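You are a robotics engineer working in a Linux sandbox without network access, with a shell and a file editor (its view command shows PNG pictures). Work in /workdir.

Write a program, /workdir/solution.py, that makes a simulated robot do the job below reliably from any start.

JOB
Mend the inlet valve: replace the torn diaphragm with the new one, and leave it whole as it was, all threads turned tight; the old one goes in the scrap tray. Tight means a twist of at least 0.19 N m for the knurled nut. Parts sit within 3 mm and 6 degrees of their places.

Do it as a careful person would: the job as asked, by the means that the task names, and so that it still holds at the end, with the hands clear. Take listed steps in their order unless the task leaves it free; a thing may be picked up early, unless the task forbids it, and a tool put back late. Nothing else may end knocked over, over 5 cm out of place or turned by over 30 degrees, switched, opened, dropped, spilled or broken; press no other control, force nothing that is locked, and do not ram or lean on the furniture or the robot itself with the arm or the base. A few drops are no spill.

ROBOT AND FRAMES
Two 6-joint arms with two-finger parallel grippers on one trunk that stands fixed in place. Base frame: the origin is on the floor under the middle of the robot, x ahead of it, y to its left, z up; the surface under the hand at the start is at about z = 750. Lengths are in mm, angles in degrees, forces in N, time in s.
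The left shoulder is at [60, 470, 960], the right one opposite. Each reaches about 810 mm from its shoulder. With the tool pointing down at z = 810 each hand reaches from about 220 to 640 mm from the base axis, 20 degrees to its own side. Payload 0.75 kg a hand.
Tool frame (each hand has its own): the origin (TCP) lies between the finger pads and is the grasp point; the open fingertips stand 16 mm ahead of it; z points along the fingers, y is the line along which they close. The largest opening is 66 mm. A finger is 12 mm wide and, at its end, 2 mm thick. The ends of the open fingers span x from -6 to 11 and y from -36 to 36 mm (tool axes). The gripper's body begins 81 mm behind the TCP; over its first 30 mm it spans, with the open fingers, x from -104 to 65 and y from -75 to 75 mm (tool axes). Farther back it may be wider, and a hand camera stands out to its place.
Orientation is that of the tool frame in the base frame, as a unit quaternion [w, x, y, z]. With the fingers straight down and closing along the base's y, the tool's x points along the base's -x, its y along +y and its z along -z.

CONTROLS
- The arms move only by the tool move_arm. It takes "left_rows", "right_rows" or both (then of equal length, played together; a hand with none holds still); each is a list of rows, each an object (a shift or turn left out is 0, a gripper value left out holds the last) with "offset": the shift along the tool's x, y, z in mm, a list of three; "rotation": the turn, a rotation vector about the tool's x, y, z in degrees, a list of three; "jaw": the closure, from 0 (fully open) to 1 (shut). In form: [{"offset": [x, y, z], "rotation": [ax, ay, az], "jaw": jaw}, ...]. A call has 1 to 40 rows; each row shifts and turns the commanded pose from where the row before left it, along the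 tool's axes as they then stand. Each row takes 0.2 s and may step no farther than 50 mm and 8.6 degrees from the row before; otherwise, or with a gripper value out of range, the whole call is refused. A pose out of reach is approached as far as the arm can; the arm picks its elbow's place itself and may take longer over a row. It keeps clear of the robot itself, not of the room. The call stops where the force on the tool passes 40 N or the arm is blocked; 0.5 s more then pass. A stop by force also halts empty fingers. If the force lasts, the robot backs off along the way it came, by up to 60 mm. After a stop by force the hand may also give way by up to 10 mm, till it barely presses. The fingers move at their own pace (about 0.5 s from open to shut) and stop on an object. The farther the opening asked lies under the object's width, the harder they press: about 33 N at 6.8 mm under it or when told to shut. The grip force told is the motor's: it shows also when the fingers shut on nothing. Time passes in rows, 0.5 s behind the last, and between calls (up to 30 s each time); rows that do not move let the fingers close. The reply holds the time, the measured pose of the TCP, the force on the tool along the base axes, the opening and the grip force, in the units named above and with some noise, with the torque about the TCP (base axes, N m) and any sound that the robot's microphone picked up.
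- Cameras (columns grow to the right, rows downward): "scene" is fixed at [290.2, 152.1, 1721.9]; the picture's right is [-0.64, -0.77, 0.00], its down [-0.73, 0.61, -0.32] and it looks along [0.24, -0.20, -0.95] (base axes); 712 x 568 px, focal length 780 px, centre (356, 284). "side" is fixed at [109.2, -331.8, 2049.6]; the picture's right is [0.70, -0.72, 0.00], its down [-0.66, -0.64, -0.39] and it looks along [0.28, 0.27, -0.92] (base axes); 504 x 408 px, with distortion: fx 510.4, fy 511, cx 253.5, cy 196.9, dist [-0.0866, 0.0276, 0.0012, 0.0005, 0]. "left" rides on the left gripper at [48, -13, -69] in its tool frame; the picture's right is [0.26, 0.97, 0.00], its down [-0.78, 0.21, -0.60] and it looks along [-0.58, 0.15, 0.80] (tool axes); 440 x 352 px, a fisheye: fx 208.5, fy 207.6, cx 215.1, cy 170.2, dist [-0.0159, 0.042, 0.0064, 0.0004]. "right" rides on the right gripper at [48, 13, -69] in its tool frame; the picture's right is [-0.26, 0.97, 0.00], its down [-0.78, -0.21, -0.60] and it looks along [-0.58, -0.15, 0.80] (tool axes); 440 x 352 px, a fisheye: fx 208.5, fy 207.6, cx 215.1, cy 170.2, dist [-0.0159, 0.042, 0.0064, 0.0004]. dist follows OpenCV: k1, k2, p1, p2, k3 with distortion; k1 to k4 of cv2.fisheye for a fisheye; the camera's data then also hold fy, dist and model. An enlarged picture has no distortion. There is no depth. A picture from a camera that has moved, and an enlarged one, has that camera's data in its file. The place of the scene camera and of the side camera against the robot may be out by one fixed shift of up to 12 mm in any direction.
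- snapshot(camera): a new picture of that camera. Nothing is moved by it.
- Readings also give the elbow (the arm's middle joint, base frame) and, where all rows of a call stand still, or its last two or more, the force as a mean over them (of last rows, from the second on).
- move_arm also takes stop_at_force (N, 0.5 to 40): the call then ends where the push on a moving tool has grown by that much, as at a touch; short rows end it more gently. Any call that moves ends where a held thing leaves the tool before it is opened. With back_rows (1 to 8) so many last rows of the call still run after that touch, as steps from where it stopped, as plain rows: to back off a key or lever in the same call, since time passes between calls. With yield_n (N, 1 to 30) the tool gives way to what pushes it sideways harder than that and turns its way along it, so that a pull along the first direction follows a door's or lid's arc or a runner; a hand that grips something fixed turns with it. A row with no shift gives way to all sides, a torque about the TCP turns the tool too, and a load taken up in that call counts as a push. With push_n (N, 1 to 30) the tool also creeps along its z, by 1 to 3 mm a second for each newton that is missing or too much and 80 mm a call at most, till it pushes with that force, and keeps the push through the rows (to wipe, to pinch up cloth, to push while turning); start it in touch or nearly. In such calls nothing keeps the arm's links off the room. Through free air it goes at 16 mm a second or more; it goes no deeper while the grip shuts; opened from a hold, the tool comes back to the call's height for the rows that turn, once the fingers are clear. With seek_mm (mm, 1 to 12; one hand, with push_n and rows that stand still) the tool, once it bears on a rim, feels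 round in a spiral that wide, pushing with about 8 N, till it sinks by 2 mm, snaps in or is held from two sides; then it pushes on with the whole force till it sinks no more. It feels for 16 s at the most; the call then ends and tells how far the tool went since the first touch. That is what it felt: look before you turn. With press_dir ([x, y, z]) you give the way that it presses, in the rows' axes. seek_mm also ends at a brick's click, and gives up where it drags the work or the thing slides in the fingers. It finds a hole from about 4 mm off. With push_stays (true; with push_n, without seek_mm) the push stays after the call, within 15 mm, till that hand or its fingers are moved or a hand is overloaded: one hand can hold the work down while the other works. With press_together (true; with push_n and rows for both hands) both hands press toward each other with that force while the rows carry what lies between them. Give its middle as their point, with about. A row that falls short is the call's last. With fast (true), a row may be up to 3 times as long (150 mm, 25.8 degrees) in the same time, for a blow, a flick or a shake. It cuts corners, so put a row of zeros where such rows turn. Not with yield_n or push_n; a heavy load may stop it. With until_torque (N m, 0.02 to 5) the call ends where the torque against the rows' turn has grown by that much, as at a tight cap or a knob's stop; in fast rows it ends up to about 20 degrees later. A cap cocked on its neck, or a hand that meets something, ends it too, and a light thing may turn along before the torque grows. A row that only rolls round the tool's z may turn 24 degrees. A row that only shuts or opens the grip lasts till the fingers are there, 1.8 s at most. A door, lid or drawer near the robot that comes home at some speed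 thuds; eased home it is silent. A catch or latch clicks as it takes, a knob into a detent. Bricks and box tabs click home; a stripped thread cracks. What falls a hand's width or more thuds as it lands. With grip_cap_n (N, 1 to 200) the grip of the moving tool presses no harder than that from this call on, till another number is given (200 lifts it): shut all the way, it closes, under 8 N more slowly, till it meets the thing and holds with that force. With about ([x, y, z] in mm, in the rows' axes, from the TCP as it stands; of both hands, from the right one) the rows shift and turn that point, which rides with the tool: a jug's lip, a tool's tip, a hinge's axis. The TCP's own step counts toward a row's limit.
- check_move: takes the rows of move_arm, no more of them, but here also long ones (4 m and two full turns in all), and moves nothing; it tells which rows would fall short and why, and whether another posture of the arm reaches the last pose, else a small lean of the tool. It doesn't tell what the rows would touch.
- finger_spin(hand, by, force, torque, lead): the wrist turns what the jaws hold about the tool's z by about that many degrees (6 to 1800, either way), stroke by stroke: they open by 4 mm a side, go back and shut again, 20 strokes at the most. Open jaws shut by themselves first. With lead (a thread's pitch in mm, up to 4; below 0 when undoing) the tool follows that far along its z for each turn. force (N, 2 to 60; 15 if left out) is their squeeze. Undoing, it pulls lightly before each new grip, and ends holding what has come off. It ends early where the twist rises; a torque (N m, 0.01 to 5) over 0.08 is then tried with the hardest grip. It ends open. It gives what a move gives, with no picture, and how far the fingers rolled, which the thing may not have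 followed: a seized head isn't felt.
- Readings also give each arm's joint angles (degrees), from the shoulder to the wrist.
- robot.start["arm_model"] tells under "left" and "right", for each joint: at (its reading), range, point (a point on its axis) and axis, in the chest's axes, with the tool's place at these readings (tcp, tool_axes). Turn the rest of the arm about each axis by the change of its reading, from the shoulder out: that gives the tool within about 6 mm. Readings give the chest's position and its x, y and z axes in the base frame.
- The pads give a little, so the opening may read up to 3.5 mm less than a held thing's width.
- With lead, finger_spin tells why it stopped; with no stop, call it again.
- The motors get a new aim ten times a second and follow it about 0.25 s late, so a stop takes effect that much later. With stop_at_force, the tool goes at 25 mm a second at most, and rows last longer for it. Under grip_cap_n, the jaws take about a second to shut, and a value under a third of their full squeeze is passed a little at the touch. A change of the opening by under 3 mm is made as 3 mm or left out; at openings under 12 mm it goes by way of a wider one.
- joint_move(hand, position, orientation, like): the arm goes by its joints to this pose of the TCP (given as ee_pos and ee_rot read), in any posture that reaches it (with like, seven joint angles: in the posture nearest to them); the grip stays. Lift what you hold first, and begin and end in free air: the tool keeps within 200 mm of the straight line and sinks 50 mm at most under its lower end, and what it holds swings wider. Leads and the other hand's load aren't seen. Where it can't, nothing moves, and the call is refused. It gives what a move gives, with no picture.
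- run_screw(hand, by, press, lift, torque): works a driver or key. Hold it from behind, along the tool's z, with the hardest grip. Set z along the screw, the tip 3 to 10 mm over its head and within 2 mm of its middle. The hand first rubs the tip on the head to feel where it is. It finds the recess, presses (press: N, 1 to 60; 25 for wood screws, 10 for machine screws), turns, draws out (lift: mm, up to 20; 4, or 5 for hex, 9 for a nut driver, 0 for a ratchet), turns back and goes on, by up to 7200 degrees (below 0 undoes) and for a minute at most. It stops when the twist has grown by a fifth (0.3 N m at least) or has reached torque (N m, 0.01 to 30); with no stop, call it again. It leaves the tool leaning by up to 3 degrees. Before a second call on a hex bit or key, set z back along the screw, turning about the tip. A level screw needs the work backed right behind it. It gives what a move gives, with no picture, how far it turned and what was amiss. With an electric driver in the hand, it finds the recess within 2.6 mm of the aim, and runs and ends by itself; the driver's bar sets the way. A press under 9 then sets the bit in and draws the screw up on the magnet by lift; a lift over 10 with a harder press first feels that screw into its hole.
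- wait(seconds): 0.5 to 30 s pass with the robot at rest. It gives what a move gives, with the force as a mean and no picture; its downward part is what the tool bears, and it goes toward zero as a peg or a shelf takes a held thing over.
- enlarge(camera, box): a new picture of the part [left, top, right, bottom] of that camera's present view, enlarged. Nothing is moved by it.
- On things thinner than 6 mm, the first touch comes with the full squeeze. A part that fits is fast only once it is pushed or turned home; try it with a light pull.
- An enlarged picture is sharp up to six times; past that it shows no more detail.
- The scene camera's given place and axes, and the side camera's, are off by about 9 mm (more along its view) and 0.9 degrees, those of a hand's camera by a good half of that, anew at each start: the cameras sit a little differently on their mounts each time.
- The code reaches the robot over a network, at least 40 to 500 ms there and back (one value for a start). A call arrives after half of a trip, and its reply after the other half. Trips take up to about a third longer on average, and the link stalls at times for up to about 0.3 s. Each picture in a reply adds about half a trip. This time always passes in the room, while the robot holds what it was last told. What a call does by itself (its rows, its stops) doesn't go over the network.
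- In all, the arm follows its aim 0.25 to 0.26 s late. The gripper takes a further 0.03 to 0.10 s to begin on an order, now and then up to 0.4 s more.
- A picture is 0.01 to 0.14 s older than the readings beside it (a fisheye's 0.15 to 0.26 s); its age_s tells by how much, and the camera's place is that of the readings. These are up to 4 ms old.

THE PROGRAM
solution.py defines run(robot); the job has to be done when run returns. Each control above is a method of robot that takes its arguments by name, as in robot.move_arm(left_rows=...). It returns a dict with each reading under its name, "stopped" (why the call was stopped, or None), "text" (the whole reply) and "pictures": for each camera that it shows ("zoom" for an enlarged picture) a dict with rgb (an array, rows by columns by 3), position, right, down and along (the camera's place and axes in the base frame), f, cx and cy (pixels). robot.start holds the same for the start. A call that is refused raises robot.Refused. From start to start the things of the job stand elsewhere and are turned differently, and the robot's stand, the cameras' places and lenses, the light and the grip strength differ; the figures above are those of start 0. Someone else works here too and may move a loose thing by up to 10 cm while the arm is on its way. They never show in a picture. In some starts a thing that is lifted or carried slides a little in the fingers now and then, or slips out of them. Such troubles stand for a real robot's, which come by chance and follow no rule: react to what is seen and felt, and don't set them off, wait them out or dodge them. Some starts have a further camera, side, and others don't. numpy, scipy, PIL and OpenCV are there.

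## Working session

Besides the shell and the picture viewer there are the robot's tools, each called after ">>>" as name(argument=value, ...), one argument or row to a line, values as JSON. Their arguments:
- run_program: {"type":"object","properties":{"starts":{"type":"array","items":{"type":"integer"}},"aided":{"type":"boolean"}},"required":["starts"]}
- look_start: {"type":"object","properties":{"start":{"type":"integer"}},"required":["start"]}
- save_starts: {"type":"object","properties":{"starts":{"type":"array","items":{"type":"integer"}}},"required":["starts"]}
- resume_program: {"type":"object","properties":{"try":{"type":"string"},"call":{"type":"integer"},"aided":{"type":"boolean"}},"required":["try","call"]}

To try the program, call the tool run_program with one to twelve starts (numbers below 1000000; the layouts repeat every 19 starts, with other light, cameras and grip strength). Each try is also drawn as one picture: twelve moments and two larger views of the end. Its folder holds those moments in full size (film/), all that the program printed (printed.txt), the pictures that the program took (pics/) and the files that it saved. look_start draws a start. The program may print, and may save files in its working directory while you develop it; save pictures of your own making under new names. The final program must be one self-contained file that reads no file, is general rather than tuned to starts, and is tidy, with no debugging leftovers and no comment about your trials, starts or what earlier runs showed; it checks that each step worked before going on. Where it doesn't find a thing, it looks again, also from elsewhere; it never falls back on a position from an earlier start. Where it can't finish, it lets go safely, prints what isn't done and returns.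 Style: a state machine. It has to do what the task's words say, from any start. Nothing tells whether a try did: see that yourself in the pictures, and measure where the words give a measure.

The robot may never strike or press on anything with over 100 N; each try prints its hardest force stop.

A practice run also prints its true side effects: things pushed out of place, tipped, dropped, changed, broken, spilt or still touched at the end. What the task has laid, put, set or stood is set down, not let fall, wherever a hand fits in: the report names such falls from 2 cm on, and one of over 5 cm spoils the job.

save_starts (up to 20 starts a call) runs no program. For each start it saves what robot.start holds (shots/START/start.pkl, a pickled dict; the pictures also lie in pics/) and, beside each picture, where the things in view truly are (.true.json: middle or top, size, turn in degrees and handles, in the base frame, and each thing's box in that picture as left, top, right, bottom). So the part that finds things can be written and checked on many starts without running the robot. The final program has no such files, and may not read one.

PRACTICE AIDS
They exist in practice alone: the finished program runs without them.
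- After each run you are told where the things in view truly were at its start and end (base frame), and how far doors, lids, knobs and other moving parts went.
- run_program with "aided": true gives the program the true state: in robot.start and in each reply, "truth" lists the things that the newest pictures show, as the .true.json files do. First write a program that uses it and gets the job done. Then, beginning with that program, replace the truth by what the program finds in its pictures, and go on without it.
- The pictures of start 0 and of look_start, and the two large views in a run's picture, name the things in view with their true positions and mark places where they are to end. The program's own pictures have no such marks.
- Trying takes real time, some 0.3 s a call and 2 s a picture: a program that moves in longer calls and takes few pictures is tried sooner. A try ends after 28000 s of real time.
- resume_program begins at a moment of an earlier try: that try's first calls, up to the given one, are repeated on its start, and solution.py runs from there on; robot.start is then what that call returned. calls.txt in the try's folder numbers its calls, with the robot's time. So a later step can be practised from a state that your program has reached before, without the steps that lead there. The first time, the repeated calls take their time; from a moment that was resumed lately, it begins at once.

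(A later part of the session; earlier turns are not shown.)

>>> run_program(
  starts=[122,123,124,125,126,127,128,129,130,131,132,133],
  aided=true,
)

```text
start 122: the program ran to its end; ended at 1602 s after 1061 calls; force stops 0; side effects: none; picture: runs/050_start122/film.png
truly, at the start (base frame, mm): inlet valve body middle [567.0, -200.0, 816.0], turned -128.0 degrees; new diaphragm middle [435.0, -279.0, 767.0], turned -160.0 degrees; valve bonnet middle [567.0, -200.0, 832.0], turned -128.0 degrees; spacer ring middle [567.0, -200.0, 819.0], turned -128.0 degrees; solenoid coil middle [558.0, -193.0, 839.0], turned -128.0 degrees; yoke plate middle [567.0, -200.0, 857.0], turned -128.0 degrees; coil plug middle [539.0, -178.0, 842.0], turned -128.0 degrees; knurled nut middle [590.0, -170.0, 869.0], turned -128.0 degrees; knurled nut middle [544.0, -230.0, 869.0], turned -128.0 degrees; inlet scrap top [500.0, 85.0, 763.0], turned -90.0 degrees; scrap tray middle [500.0, 85.0, 770.0], turned -90.0 degrees; inlet valve parts board middle [560.0, -130.0, 754.0], turned -90.0 degrees
truly, at the end (base frame, mm): inlet valve body middle [565.0, -203.0, 816.0], turned -129.0 degrees; new diaphragm middle [565.0, -202.0, 800.0], turned -126.0 degrees; valve bonnet middle [565.0, -202.0, 832.0], turned -129.0 degrees; spacer ring middle [565.0, -203.0, 819.0], turned -129.0 degrees; solenoid coil middle [557.0, -195.0, 839.0], turned -127.0 degrees; yoke plate middle [565.0, -202.0, 857.0], turned -130.0 degrees; coil plug middle [538.0, -181.0, 842.0], turned -127.0 degrees; knurled nut middle [589.0, -173.0, 869.0], turned 154.0 degrees; knurled nut middle [541.0, -232.0, 869.0], turned 47.0 degrees; torn diaphragm middle [497.0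, 87.0, 774.0], turned -90.0 degrees; inlet scrap top [500.0, 85.0, 763.0], turned -90.0 degrees
bring_near: no hand gets at the new diaphragm @119
run_nuts_down: the knurled nut is not where it was @772
The valve is mended, and the torn diaphragm lies in the scrap tray. @1061
twists [0.29, 0.36]

start 123: the program ran to its end; ended at 1373 s after 1029 calls; force stops 0; side effects: none; picture: runs/050_start123/film.png
truly, at the start (base frame, mm): inlet valve body middle [469.0, 47.0, 816.0], turned -75.0 degrees; new diaphragm middle [482.0, -122.0, 770.0], turned -99.0 degrees; valve bonnet middle [469.0, 47.0, 832.0], turned -75.0 degrees; spacer ring middle [469.0, 47.0, 819.0], turned -75.0 degrees; solenoid coil middle [458.0, 44.0, 839.0], turned -75.0 degrees; yoke plate middle [469.0, 47.0, 857.0], turned -75.0 degrees; coil plug middle [435.0, 38.0, 842.0], turned -75.0 degrees; knurled nut middle [459.0, 84.0, 869.0], turned -75.0 degrees; knurled nut middle [479.0, 11.0, 869.0], turned -75.0 degrees; inlet scrap top [459.0, 272.0, 763.0], turned -96.0 degrees; inlet valve parts board middle [498.0, 52.0, 754.0], turned -96.0 degrees; scrap tray middle [459.0, 272.0, 770.0], turned -96.0 degrees
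truly, at the end (base frame, mm): inlet valve body middle [462.0, 50.0, 816.0], turned -74.0 degrees; new diaphragm middle [462.0, 51.0, 800.0], turned -97.0 degrees; valve bonnet middle [462.0, 50.0, 832.0], turned -74.0 degrees; spacer ring middle [463.0, 51.0, 819.0], turned -73.0 degrees; solenoid coil middle [452.0, 47.0, 839.0], turned -74.0 degrees; yoke plate middle [462.0, 50.0, 857.0], turned -74.0 degrees; coil plug middle [429.0, 40.0, 842.0], turned -74.0 degrees; knurled nut middle [451.0, 87.0, 869.0], turned 177.0 degrees; knurled nut middle [472.0, 14.0, 869.0], turned -179.0 degrees; torn diaphragm middle [460.0, 276.0, 774.0], turned -3.0 degrees; inlet scrap top [459.0, 273.0, 763.0], turned -96.0 degrees; scrap tray middle [459.0, 273.0, 770.0], turned -96.0 degrees; teal napkin middle [619.0, -406.0, 769.0], its own corners [[691.0, -414.0, 752.0], [665.0, -487.0, 751.0], [624.0, -436.0, 799.0], [642.0, -322.0, 751.0]], 26% lying open
The valve is mended, and the torn diaphragm lies in the scrap tray. @1029
twists [0.38, 0.41]

start 124: the program ran to its end; ended at 1530 s after 986 calls; force stops 0; side effects: none; picture: runs/050_start124/film.png
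truly, at the start (base frame, mm): inlet valve body middle [438.0, -17.0, 816.0], turned -96.0 degrees; new diaphragm middle [453.0, -206.0, 770.0], turned 138.0 degrees; valve bonnet middle [438.0, -17.0, 832.0], turned -96.0 degrees; spacer ring middle [438.0, -17.0, 819.0], turned -96.0 degrees; solenoid coil middle [427.0, -16.0, 839.0], turned -96.0 degrees; yoke plate middle [438.0, -17.0, 857.0], turned -96.0 degrees; coil plug middle [404.0, -13.0, 842.0], turned -96.0 degrees; knurled nut middle [442.0, 21.0, 869.0], turned -96.0 degrees; knurled nut middle [434.0, -55.0, 869.0], turned -96.0 degrees; inlet scrap top [417.0, 146.0, 763.0], turned -92.0 degrees; scrap tray middle [417.0, 146.0, 770.0], turned -92.0 degrees; inlet valve parts board middle [471.0, -71.0, 754.0], turned -92.0 degrees
truly, at the end (base frame, mm): inlet valve body middle [439.0, -21.0, 816.0], turned -98.0 degrees; new diaphragm middle [439.0, -21.0, 800.0], turned -159.0 degrees; valve bonnet middle [439.0, -20.0, 832.0], turned -98.0 degrees; spacer ring middle [439.0, -19.0, 819.0], turned -98.0 degrees; solenoid coil middle [428.0, -18.0, 839.0], turned -98.0 degrees; yoke plate middle [439.0, -20.0, 857.0], turned -98.0 degrees; coil plug middle [404.0, -15.0, 842.0], turned -98.0 degrees; knurled nut middle [444.0, 17.0, 869.0], turned 153.0 degrees; knurled nut middle [434.0, -59.0, 869.0], turned 145.0 degrees; torn diaphragm middle [418.0, 144.0, 774.0], turned -33.0 degrees; inlet scrap top [417.0, 145.0, 763.0], turned -92.0 degrees; scrap tray middle [417.0, 145.0, 770.0], turned -92.0 degrees; teal napkin middle [619.0, -506.0, 769.0], its own corners [[691.0, -514.0, 752.0], [665.0, -587.0, 751.0], [624.0, -536.0, 799.0], [642.0, -422.0, 751.0]], 26% lying open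; green shorts middle [702.0, 478.0, 781.0], its own corners (two of the hem, then the upper outer ends) [[743.0, 525.0, 751.0], [636.0, 505.0, 751.0], [624.0, 494.0, 784.0], [699.0, 584.0, 752.0]], the middle of its top edge [622.0, 444.0, 807.0], 22% lying open
The valve is mended, and the torn diaphragm lies in the scrap tray. @986
twists [0.36, 0.36]

start 125: the program ran to its end; ended at 1489 s after 998 calls; force stops 0; side effects: none; picture: runs/050_start125/film.png
truly, at the start (base frame, mm): inlet valve body middle [476.0, 47.0, 816.0], turned -102.0 degrees; new diaphragm middle [421.0, -160.0, 770.0], turned -118.0 degrees; valve bonnet middle [476.0, 47.0, 832.0], turned -102.0 degrees; spacer ring middle [476.0, 47.0, 819.0], turned -102.0 degrees; solenoid coil middle [465.0, 49.0, 839.0], turned -102.0 degrees; yoke plate middle [476.0, 47.0, 857.0], turned -102.0 degrees; coil plug middle [442.0, 54.0, 842.0], turned -102.0 degrees; knurled nut middle [484.0, 84.0, 869.0], turned -102.0 degrees; knurled nut middle [469.0, 10.0, 869.0], turned -102.0 degrees; inlet scrap top [428.0, 200.0, 763.0], turned -87.0 degrees; inlet valve parts board middle [500.0, -11.0, 754.0], turned -87.0 degrees; scrap tray middle [428.0, 200.0, 770.0], turned -87.0 degrees
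truly, at the end (base frame, mm): inlet valve body middle [473.0, 49.0, 816.0], turned -100.0 degrees; new diaphragm middle [473.0, 49.0, 800.0], turned -138.0 degrees; valve bonnet middle [474.0, 49.0, 832.0], turned -100.0 degrees; spacer ring middle [474.0, 49.0, 819.0], turned -100.0 degrees; solenoid coil middle [463.0, 51.0, 839.0], turned -100.0 degrees; yoke plate middle [474.0, 49.0, 857.0], turned -100.0 degrees; coil plug middle [440.0, 55.0, 842.0], turned -100.0 degrees; knurled nut middle [480.0, 86.0, 869.0], turned 171.0 degrees; knurled nut middle [466.0, 12.0, 869.0], turned 140.0 degrees; torn diaphragm middle [428.0, 201.0, 774.0], turned 3.0 degrees; inlet scrap top [428.0, 200.0, 763.0], turned -87.0 degrees; scrap tray middle [428.0, 200.0, 770.0], turned -87.0 degrees; teal napkin middle [620.0, -455.0, 769.0], its own corners [[691.0, -463.0, 752.0], [665.0, -537.0, 751.0], [624.0, -486.0, 799.0], [642.0, -372.0, 751.0]], 26% lying open; green shorts middle [702.0, 529.0, 781.0], its own corners (two of the hem, then the upper outer ends) [[742.0, 575.0, 751.0], [636.0, 556.0, 751.0], [624.0, 544.0, 784.0], [699.0, 634.0, 752.0]], the middle of its top edge [622.0, 494.0, 807.0], 22% lying open
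build_up: the yoke is not where it was @626
run_nuts_down: the valve is not where it was @858
The valve is mended, and the torn diaphragm lies in the scrap tray. @998
twists [0.41, 0.38]

start 126: the program ran to its end; ended at 1498 s after 974 calls; force stops 0; side effects: none; picture: runs/050_start126/film.png
truly, at the start (base frame, mm): inlet valve body middle [479.0, -56.0, 816.0], turned -72.0 degrees; new diaphragm middle [500.0, -266.0, 770.0], turned 40.0 degrees; valve bonnet middle [479.0, -56.0, 832.0], turned -72.0 degrees; spacer ring middle [479.0, -56.0, 819.0], turned -72.0 degrees; solenoid coil middle [468.0, -60.0, 839.0], turned -72.0 degrees; yoke plate middle [479.0, -56.0, 857.0], turned -72.0 degrees; coil plug middle [445.0, -67.0, 842.0], turned -72.0 degrees; knurled nut middle [467.0, -20.0, 869.0], turned -72.0 degrees; knurled nut middle [490.0, -93.0, 869.0], turned -72.0 degrees; inlet scrap top [401.0, 183.0, 763.0], turned -83.0 degrees; scrap tray middle [401.0, 183.0, 770.0], turned -83.0 degrees; inlet valve parts board middle [487.0, -23.0, 754.0], turned -83.0 degrees
truly, at the end (base frame, mm): inlet valve body middle [478.0, -57.0, 816.0], turned -74.0 degrees; new diaphragm middle [478.0, -57.0, 800.0], turned 136.0 degrees; valve bonnet middle [478.0, -58.0, 832.0], turned -74.0 degrees; spacer ring middle [479.0, -58.0, 819.0], turned -74.0 degrees; solenoid coil middle [467.0, -61.0, 839.0], turned -73.0 degrees; yoke plate middle [478.0, -57.0, 857.0], turned -75.0 degrees; coil plug middle [445.0, -68.0, 842.0], turned -73.0 degrees; knurled nut middle [467.0, -21.0, 869.0], turned 173.0 degrees; knurled nut middle [488.0, -94.0, 869.0], turned 158.0 degrees; torn diaphragm middle [400.0, 182.0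, 774.0], turned -83.0 degrees; inlet scrap top [401.0, 183.0, 763.0], turned -83.0 degrees; scrap tray middle [401.0, 183.0, 770.0], turned -83.0 degrees; teal napkin middle [619.0, -506.0, 769.0], its own corners [[691.0, -514.0, 752.0], [665.0, -587.0, 751.0], [624.0, -536.0, 799.0], [642.0, -422.0, 751.0]], 26% lying open; green shorts middle [702.0, 478.0, 781.0], its own corners (two of the hem, then the upper outer ends) [[743.0, 525.0, 751.0], [636.0, 505.0, 751.0], [624.0, 494.0, 784.0], [699.0, 584.0, 752.0]], the middle of its top edge [622.0, 444.0, 807.0], 22% lying open
run_nuts_down: the knurled nut is not where it was @712
The valve is mended, and the torn diaphragm lies in the scrap tray. @974
twists [0.3, 0.39]

start 127: the program ran to its end; ended at 1647 s after 1028 calls; force stops 0; side effects: none; picture: runs/050_start127/film.png
truly, at the start (base frame, mm): inlet valve body middle [492.0, -106.0, 816.0], turned -116.0 degrees; new diaphragm middle [487.0, -376.0, 770.0], turned 169.0 degrees; valve bonnet middle [492.0, -106.0, 832.0], turned -116.0 degrees; spacer ring middle [492.0, -106.0, 819.0], turned -116.0 degrees; solenoid coil middle [481.0, -101.0, 839.0], turned -116.0 degrees; yoke plate middle [492.0, -106.0, 857.0], turned -116.0 degrees; coil plug middle [460.0, -90.0, 842.0], turned -116.0 degrees; knurled nut middle [508.0, -72.0, 869.0], turned -116.0 degrees; knurled nut middle [475.0, -140.0, 869.0], turned -116.0 degrees; inlet scrap top [448.0, 85.0, 763.0], turned -90.0 degrees; scrap tray middle [448.0, 85.0, 770.0], turned -90.0 degrees; inlet valve parts board middle [507.0, -130.0, 754.0], turned -90.0 degrees
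truly, at the end (base frame, mm): inlet valve body middle [487.0, -108.0, 816.0], turned -117.0 degrees; new diaphragm middle [487.0, -108.0, 800.0], turned -110.0 degrees; valve bonnet middle [487.0, -108.0, 832.0], turned -117.0 degrees; spacer ring middle [487.0, -108.0, 819.0], turned -117.0 degrees; solenoid coil middle [476.0, -103.0, 839.0], turned -116.0 degrees; yoke plate middle [487.0, -108.0, 857.0], turned -116.0 degrees; coil plug middle [455.0, -93.0, 842.0], turned -116.0 degrees; knurled nut middle [504.0, -74.0, 869.0], turned 166.0 degrees; knurled nut middle [470.0, -142.0, 869.0], turned 119.0 degrees; torn diaphragm middle [447.0, 84.0, 774.0], turned -121.0 degrees; inlet scrap top [447.0, 85.0, 763.0], turned -90.0 degrees; teal napkin middle [619.0, -606.0, 769.0], its own corners [[691.0, -614.0, 752.0], [665.0, -687.0, 751.0], [624.0, -636.0, 799.0], [642.0, -522.0, 751.0]], 26% lying open; inlet valve parts board middle [506.0, -131.0, 754.0], turned -90.0 degrees; scrap tray middle [447.0, 85.0, 770.0], turned -90.0 degrees; green shorts middle [702.0, 378.0, 781.0], its own corners (two of the hem, then the upper outer ends) [[743.0, 425.0, 751.0], [636.0, 405.0, 751.0], [624.0, 394.0, 784.0], [699.0, 484.0, 752.0]], the middle of its top edge [622.0, 344.0, 807.0], 22% lying open
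strip: something has slipped out of the right hand @335
build_up: something has slipped out of the right hand @579
run_nuts_down: the knurled nut is not where it was @681
The valve is mended, and the torn diaphragm lies in the scrap tray. @1028
twists [0.38, 0.39]

start 128: the program ran to its end; ended at 1690 s after 1013 calls; force stops 0; side effects: none; picture: runs/050_start128/film.png
truly, at the start (base frame, mm): inlet valve body middle [501.0, -84.0, 816.0], turned -128.0 degrees; new diaphragm middle [466.0, -266.0, 770.0], turned -45.0 degrees; valve bonnet middle [501.0, -84.0, 832.0], turned -128.0 degrees; solenoid coil middle [492.0, -77.0, 839.0], turned -128.0 degrees; yoke plate middle [501.0, -84.0, 857.0], turned -128.0 degrees; coil plug middle [474.0, -63.0, 842.0], turned -128.0 degrees; knurled nut middle [525.0, -54.0, 869.0], turned -128.0 degrees; knurled nut middle [478.0, -114.0, 869.0], turned -128.0 degrees; inlet scrap top [452.0, 174.0, 763.0], turned -90.0 degrees; scrap tray middle [452.0, 174.0, 770.0], turned -90.0 degrees; inlet valve parts board middle [511.0, -41.0, 754.0], turned -90.0 degrees
truly, at the end (base frame, mm): inlet valve body middle [499.0, -87.0, 816.0], turned -129.0 degrees; new diaphragm middle [499.0, -87.0, 800.0], turned -7.0 degrees; valve bonnet middle [499.0, -86.0, 832.0], turned -129.0 degrees; solenoid coil middle [490.0, -78.0, 839.0], turned -129.0 degrees; yoke plate middle [499.0, -87.0, 857.0], turned -129.0 degrees; coil plug middle [471.0, -64.0, 842.0], turned -129.0 degrees; knurled nut middle [523.0, -57.0, 869.0], turned 129.0 degrees; knurled nut middle [475.0, -117.0, 869.0], turned 111.0 degrees; torn diaphragm middle [454.0, 171.0, 774.0], turned -121.0 degrees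; inlet scrap top [451.0, 173.0, 763.0], turned -90.0 degrees; scrap tray middle [451.0, 173.0, 770.0], turned -90.0 degrees; teal napkin middle [619.0, -506.0, 769.0], its own corners [[691.0, -514.0, 752.0], [665.0, -587.0, 751.0], [624.0, -536.0, 799.0], [642.0, -422.0, 751.0]], 26% lying open; green shorts middle [702.0, 478.0, 781.0], its own corners (two of the hem, then the upper outer ends) [[743.0, 525.0, 751.0], [636.0, 505.0, 751.0], [624.0, 494.0, 784.0], [699.0, 584.0, 752.0]], the middle of its top edge [622.0, 444.0, 807.0], 22% lying open
build_up: something has slipped out of the right hand @620
The valve is mended, and the torn diaphragm lies in the scrap tray. @1013
twists [0.36, 0.51]

start 129: the program ran to its end; ended at 1592 s after 938 calls; force stops 0; side effects: none; picture: runs/050_start129/film.png
truly, at the start (base frame, mm): inlet valve body middle [437.0, -82.0, 816.0], turned -88.0 degrees; new diaphragm middle [426.0, -198.0, 770.0], turned -97.0 degrees; valve bonnet middle [437.0, -82.0, 832.0], turned -88.0 degrees; spacer ring middle [437.0, -82.0, 819.0], turned -88.0 degrees; solenoid coil middle [426.0, -82.0, 839.0], turned -88.0 degrees; yoke plate middle [437.0, -82.0, 857.0], turned -88.0 degrees; coil plug middle [402.0, -83.0, 842.0], turned -88.0 degrees; knurled nut middle [436.0, -44.0, 869.0], turned -88.0 degrees; knurled nut middle [438.0, -120.0, 869.0], turned -88.0 degrees; inlet scrap top [412.0, 194.0, 763.0], turned -92.0 degrees; inlet valve parts board middle [466.0, -23.0, 754.0], turned -92.0 degrees; scrap tray middle [412.0, 194.0, 770.0], turned -92.0 degrees
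truly, at the end (base frame, mm): inlet valve body middle [433.0, -80.0, 816.0], turned -85.0 degrees; new diaphragm middle [433.0, -80.0, 800.0], turned -15.0 degrees; valve bonnet middle [434.0, -80.0, 832.0], turned -85.0 degrees; spacer ring middle [434.0, -80.0, 819.0], turned -85.0 degrees; solenoid coil middle [423.0, -81.0, 839.0], turned -85.0 degrees; yoke plate middle [434.0, -80.0, 857.0], turned -85.0 degrees; coil plug middle [400.0, -83.0, 842.0], turned -85.0 degrees; knurled nut middle [429.0, -42.0, 869.0], turned 40.0 degrees; knurled nut middle [437.0, -118.0, 869.0], turned 118.0 degrees; inlet scrap top [413.0, 194.0, 763.0], turned -92.0 degrees; scrap tray middle [413.0, 194.0, 770.0], turned -92.0 degrees; teal napkin middle [620.0, -505.0, 769.0], its own corners [[691.0, -513.0, 752.0], [665.0, -587.0, 751.0], [624.0, -536.0, 799.0], [642.0, -422.0, 751.0]], 26% lying open; green shorts middle [702.0, 479.0, 781.0], its own corners (two of the hem, then the upper outer ends) [[742.0, 525.0, 751.0], [636.0, 506.0, 751.0], [624.0, 494.0, 784.0], [699.0, 584.0, 752.0]], the middle of its top edge [622.0, 444.0, 807.0], 22% lying open
The valve is mended, and the torn diaphragm lies in the scrap tray. @938
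twists [0.33, 0.38]

start 130: the program ran to its end; ended at 1287 s after 974 calls; force stops 0; side effects: none; picture: runs/050_start130/film.png
truly, at the start (base frame, mm): inlet valve body middle [445.0, -32.0, 816.0], turned -76.0 degrees; new diaphragm middle [411.0, 134.0, 770.0], turned 66.0 degrees; valve bonnet middle [445.0, -32.0, 832.0], turned -76.0 degrees; spacer ring middle [445.0, -32.0, 819.0], turned -76.0 degrees; solenoid coil middle [433.0, -35.0, 839.0], turned -76.0 degrees; yoke plate middle [445.0, -32.0, 857.0], turned -76.0 degrees; coil plug middle [411.0, -40.0, 842.0], turned -76.0 degrees; knurled nut middle [435.0, 5.0, 869.0], turned -76.0 degrees; knurled nut middle [454.0, -69.0, 869.0], turned -76.0 degrees; inlet scrap top [408.0, 238.0, 763.0], turned -89.0 degrees; scrap tray middle [408.0, 238.0, 770.0], turned -89.0 degrees; inlet valve parts board middle [471.0, 24.0, 754.0], turned -89.0 degrees; inlet valve leaflet middle [750.0, 69.0, 883.0], turned -103.0 degrees
truly, at the end (base frame, mm): inlet valve body middle [442.0, -34.0, 816.0], turned -76.0 degrees; new diaphragm middle [442.0, -34.0, 800.0], turned 63.0 degrees; valve bonnet middle [442.0, -33.0, 832.0], turned -76.0 degrees; spacer ring middle [443.0, -33.0, 819.0], turned -77.0 degrees; solenoid coil middle [431.0, -35.0, 839.0], turned -76.0 degrees; yoke plate middle [442.0, -33.0, 857.0], turned -76.0 degrees; coil plug middle [408.0, -41.0, 842.0], turned -76.0 degrees; knurled nut middle [433.0, 3.0, 869.0], turned -178.0 degrees; knurled nut middle [451.0, -71.0, 869.0], turned 177.0 degrees; torn diaphragm middle [406.0, 241.0, 774.0], turned -60.0 degrees; inlet scrap top [408.0, 238.0, 763.0], turned -89.0 degrees; scrap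 tray middle [408.0, 238.0, 770.0], turned -89.0 degrees; teal napkin middle [619.0, -456.0, 769.0], its own corners [[691.0, -464.0, 752.0], [665.0, -537.0, 751.0], [624.0, -486.0, 799.0], [642.0, -372.0, 751.0]], 26% lying open; green shorts middle [702.0, 528.0, 781.0], its own corners (two of the hem, then the upper outer ends) [[743.0, 575.0, 751.0], [636.0, 555.0, 751.0], [624.0, 544.0, 784.0], [699.0, 634.0, 752.0]], the middle of its top edge [622.0, 494.0, 807.0], 22% lying open
The valve is mended, and the torn diaphragm lies in the scrap tray. @974
twists [0.39, 0.4]

start 131: the program ran to its end; ended at 1315 s after 986 calls; force stops 1, the hardest at 40 N; side effects: none; picture: runs/050_start131/film.png
truly, at the start (base frame, mm): inlet valve body middle [536.0, -127.0, 816.0], turned -114.0 degrees; new diaphragm middle [512.0, -299.0, 770.0], turned 35.0 degrees; valve bonnet middle [536.0, -127.0, 832.0], turned -114.0 degrees; spacer ring middle [536.0, -127.0, 819.0], turned -114.0 degrees; solenoid coil middle [526.0, -122.0, 839.0], turned -114.0 degrees; yoke plate middle [536.0, -127.0, 857.0], turned -114.0 degrees; coil plug middle [504.0, -113.0, 842.0], turned -114.0 degrees; knurled nut middle [552.0, -92.0, 869.0], turned -114.0 degrees; knurled nut middle [521.0, -162.0, 869.0], turned -114.0 degrees; inlet scrap top [453.0, 51.0, 763.0], turned -12.0 degrees; scrap tray middle [453.0, 51.0, 770.0], turned -12.0 degrees; inlet valve parts board middle [510.0, -80.0, 754.0], turned -90.0 degrees
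truly, at the end (base frame, mm): inlet valve body middle [536.0, -127.0, 816.0], turned -115.0 degrees; new diaphragm middle [536.0, -127.0, 800.0], turned 86.0 degrees; valve bonnet middle [537.0, -128.0, 832.0], turned -115.0 degrees; spacer ring middle [537.0, -128.0, 819.0], turned -115.0 degrees; solenoid coil middle [526.0, -122.0, 839.0], turned -115.0 degrees; yoke plate middle [536.0, -128.0, 857.0], turned -115.0 degrees; coil plug middle [505.0, -112.0, 842.0], turned -115.0 degrees; knurled nut middle [552.0, -93.0, 869.0], turned 144.0 degrees; knurled nut middle [520.0, -162.0, 869.0], turned 104.0 degrees; torn diaphragm middle [456.0, 51.0, 774.0], turned -103.0 degrees; inlet scrap top [453.0, 50.0, 763.0], turned -12.0 degrees; teal napkin middle [619.0, -556.0, 769.0], its own corners [[691.0, -564.0, 752.0], [665.0, -637.0, 751.0], [624.0, -586.0, 799.0], [642.0, -472.0, 751.0]], 26% lying open; green shorts middle [702.0, 428.0, 781.0], its own corners (two of the hem, then the upper outer ends) [[743.0, 475.0, 751.0], [636.0, 455.0, 751.0], [624.0, 444.0, 784.0], [699.0, 534.0, 752.0]], the middle of its top edge [622.0, 394.0, 807.0], 22% lying open
The valve is mended, and the torn diaphragm lies in the scrap tray. @986
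twists [0.36, 0.38]

start 132: the program ran to its end; ended at 1394 s after 954 calls; force stops 0; side effects: none; picture: runs/050_start132/film.png
truly, at the start (base frame, mm): inlet valve body middle [462.0, -31.0, 816.0], turned -72.0 degrees; new diaphragm middle [461.0, -263.0, 770.0], turned -175.0 degrees; valve bonnet middle [462.0, -31.0, 832.0], turned -72.0 degrees; spacer ring middle [462.0, -31.0, 819.0], turned -72.0 degrees; solenoid coil middle [451.0, -34.0, 839.0], turned -72.0 degrees; yoke plate middle [462.0, -31.0, 857.0], turned -72.0 degrees; coil plug middle [428.0, -41.0, 842.0], turned -72.0 degrees; knurled nut middle [450.0, 6.0, 869.0], turned -72.0 degrees; knurled nut middle [473.0, -67.0, 869.0], turned -72.0 degrees; inlet scrap top [401.0, 191.0, 763.0], turned -90.0 degrees; inlet valve parts board middle [461.0, -24.0, 754.0], turned -90.0 degrees; scrap tray middle [401.0, 191.0, 770.0], turned -90.0 degrees; inlet valve leaflet middle [768.0, -116.0, 883.0], turned -84.0 degrees
truly, at the end (base frame, mm): inlet valve body middle [458.0, -30.0, 816.0], turned -74.0 degrees; new diaphragm middle [458.0, -30.0, 800.0], turned -84.0 degrees; valve bonnet middle [458.0, -31.0, 832.0], turned -74.0 degrees; spacer ring middle [458.0, -31.0, 819.0], turned -74.0 degrees; solenoid coil middle [447.0, -35.0, 839.0], turned -73.0 degrees; yoke plate middle [458.0, -31.0, 857.0], turned -74.0 degrees; coil plug middle [424.0, -42.0, 842.0], turned -73.0 degrees; knurled nut middle [447.0, 6.0, 869.0], turned 165.0 degrees; knurled nut middle [468.0, -67.0, 869.0], turned 175.0 degrees; torn diaphragm middle [399.0, 192.0, 774.0], turned -89.0 degrees; inlet scrap top [401.0, 190.0, 763.0], turned -90.0 degrees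; scrap tray middle [401.0, 190.0, 770.0], turned -90.0 degrees; teal napkin middle [619.0, -506.0, 769.0], its own corners [[691.0, -514.0, 752.0], [665.0, -587.0, 751.0], [624.0, -536.0, 799.0], [642.0, -422.0, 751.0]], 26% lying open; green shorts middle [702.0, 478.0, 781.0], its own corners (two of the hem, then the upper outer ends) [[743.0, 525.0, 751.0], [636.0, 505.0, 751.0], [624.0, 494.0, 784.0], [699.0, 584.0, 752.0]], the middle of its top edge [622.0, 444.0, 807.0], 22% lying open
The valve is mended, and the torn diaphragm lies in the scrap tray. @954
twists [0.36, 0.43]

start 133: the program ran to its end; ended at 3427 s after 1764 calls; force stops 0; side effects: none; picture: runs/050_start133/film.png
truly, at the start (base frame, mm): inlet valve body middle [527.0, -127.0, 816.0], turned -110.0 degrees; new diaphragm middle [475.0, -358.0, 770.0], turned -3.0 degrees; valve bonnet middle [527.0, -127.0, 832.0], turned -110.0 degrees; spacer ring middle [527.0, -127.0, 819.0], turned -110.0 degrees; solenoid coil middle [516.0, -123.0, 839.0], turned -110.0 degrees; yoke plate middle [527.0, -127.0, 857.0], turned -110.0 degrees; coil plug middle [494.0, -114.0, 842.0], turned -110.0 degrees; knurled nut middle [540.0, -91.0, 869.0], turned -110.0 degrees; knurled nut middle [514.0, -162.0, 869.0], turned -110.0 degrees; inlet scrap top [448.0, 134.0, 763.0], turned -89.0 degrees; scrap tray middle [448.0, 134.0, 770.0], turned -89.0 degrees; inlet valve parts board middle [510.0, -80.0, 754.0], turned -89.0 degrees
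truly, at the end (base frame, mm): inlet valve body middle [487.0, -162.0, 816.0], turned -107.0 degrees; new diaphragm middle [474.0, -360.0, 770.0], turned -4.0 degrees; plunger middle [474.0, -359.0, 789.0], turned 178.0 degrees; valve bonnet middle [307.0, -164.0, 781.0], turned -120.0 degrees; spacer ring middle [307.0, -164.0, 768.0], turned -120.0 degrees; solenoid coil middle [455.0, -464.0, 765.0], turned -151.0 degrees; yoke plate middle [311.0, -275.0, 754.0], turned -150.0 degrees; coil plug middle [443.0, -444.0, 768.0], turned -151.0 degrees; knurled nut middle [359.0, -80.0, 757.0], turned 5.0 degrees; knurled nut middle [551.0, -323.0, 766.0], turned -25.0 degrees; torn diaphragm middle [488.0, -162.0, 800.0], turned -108.0 degrees; inlet scrap top [447.0, 133.0, 763.0], turned -89.0 degrees; teal napkin middle [620.0, -555.0, 769.0], its own corners [[691.0, -563.0, 752.0], [665.0, -637.0, 751.0], [624.0, -586.0, 799.0], [642.0, -472.0, 751.0]], 26% lying open; scrap tray middle [447.0, 133.0, 770.0], turned -89.0 degrees; green shorts middle [702.0, 429.0, 781.0], its own corners (two of the hem, then the upper outer ends) [[742.0, 475.0, 751.0], [636.0, 456.0, 751.0], [624.0, 444.0, 784.0], [699.0, 534.0, 752.0]], the middle of its top edge [622.0, 394.0, 807.0], 22% lying open
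move_plunger: the plunger does not sit right @458
move_plunger: no hand gets at the plunger @601
The spring shows nowhere; it will be felt for where it came from. @862
move_plunger: no hand gets at the plunger @866
The spring shows nowhere; it will be felt for where it came from. @1111
move_plunger: no hand gets at the plunger @1117
move_plunger: no hand gets at the plunger @1380
move_plunger: no hand gets at the plunger @1506
move_plunger: no hand gets at the plunger @1637
The plunger shows nowhere; it will be felt for where it came from. @1758
move_plunger: no hand gets at the plunger @1762
Not done: move_plunger is given up. @1762
Not done: the new diaphragm is not fitted; the bonnet is not fitted; the spacer ring is not fitted; the coil is not fitted; the yoke is not fitted; the nuts are not tightened; the torn diaphragm is not in the scrap tray. @1764
twists []
```

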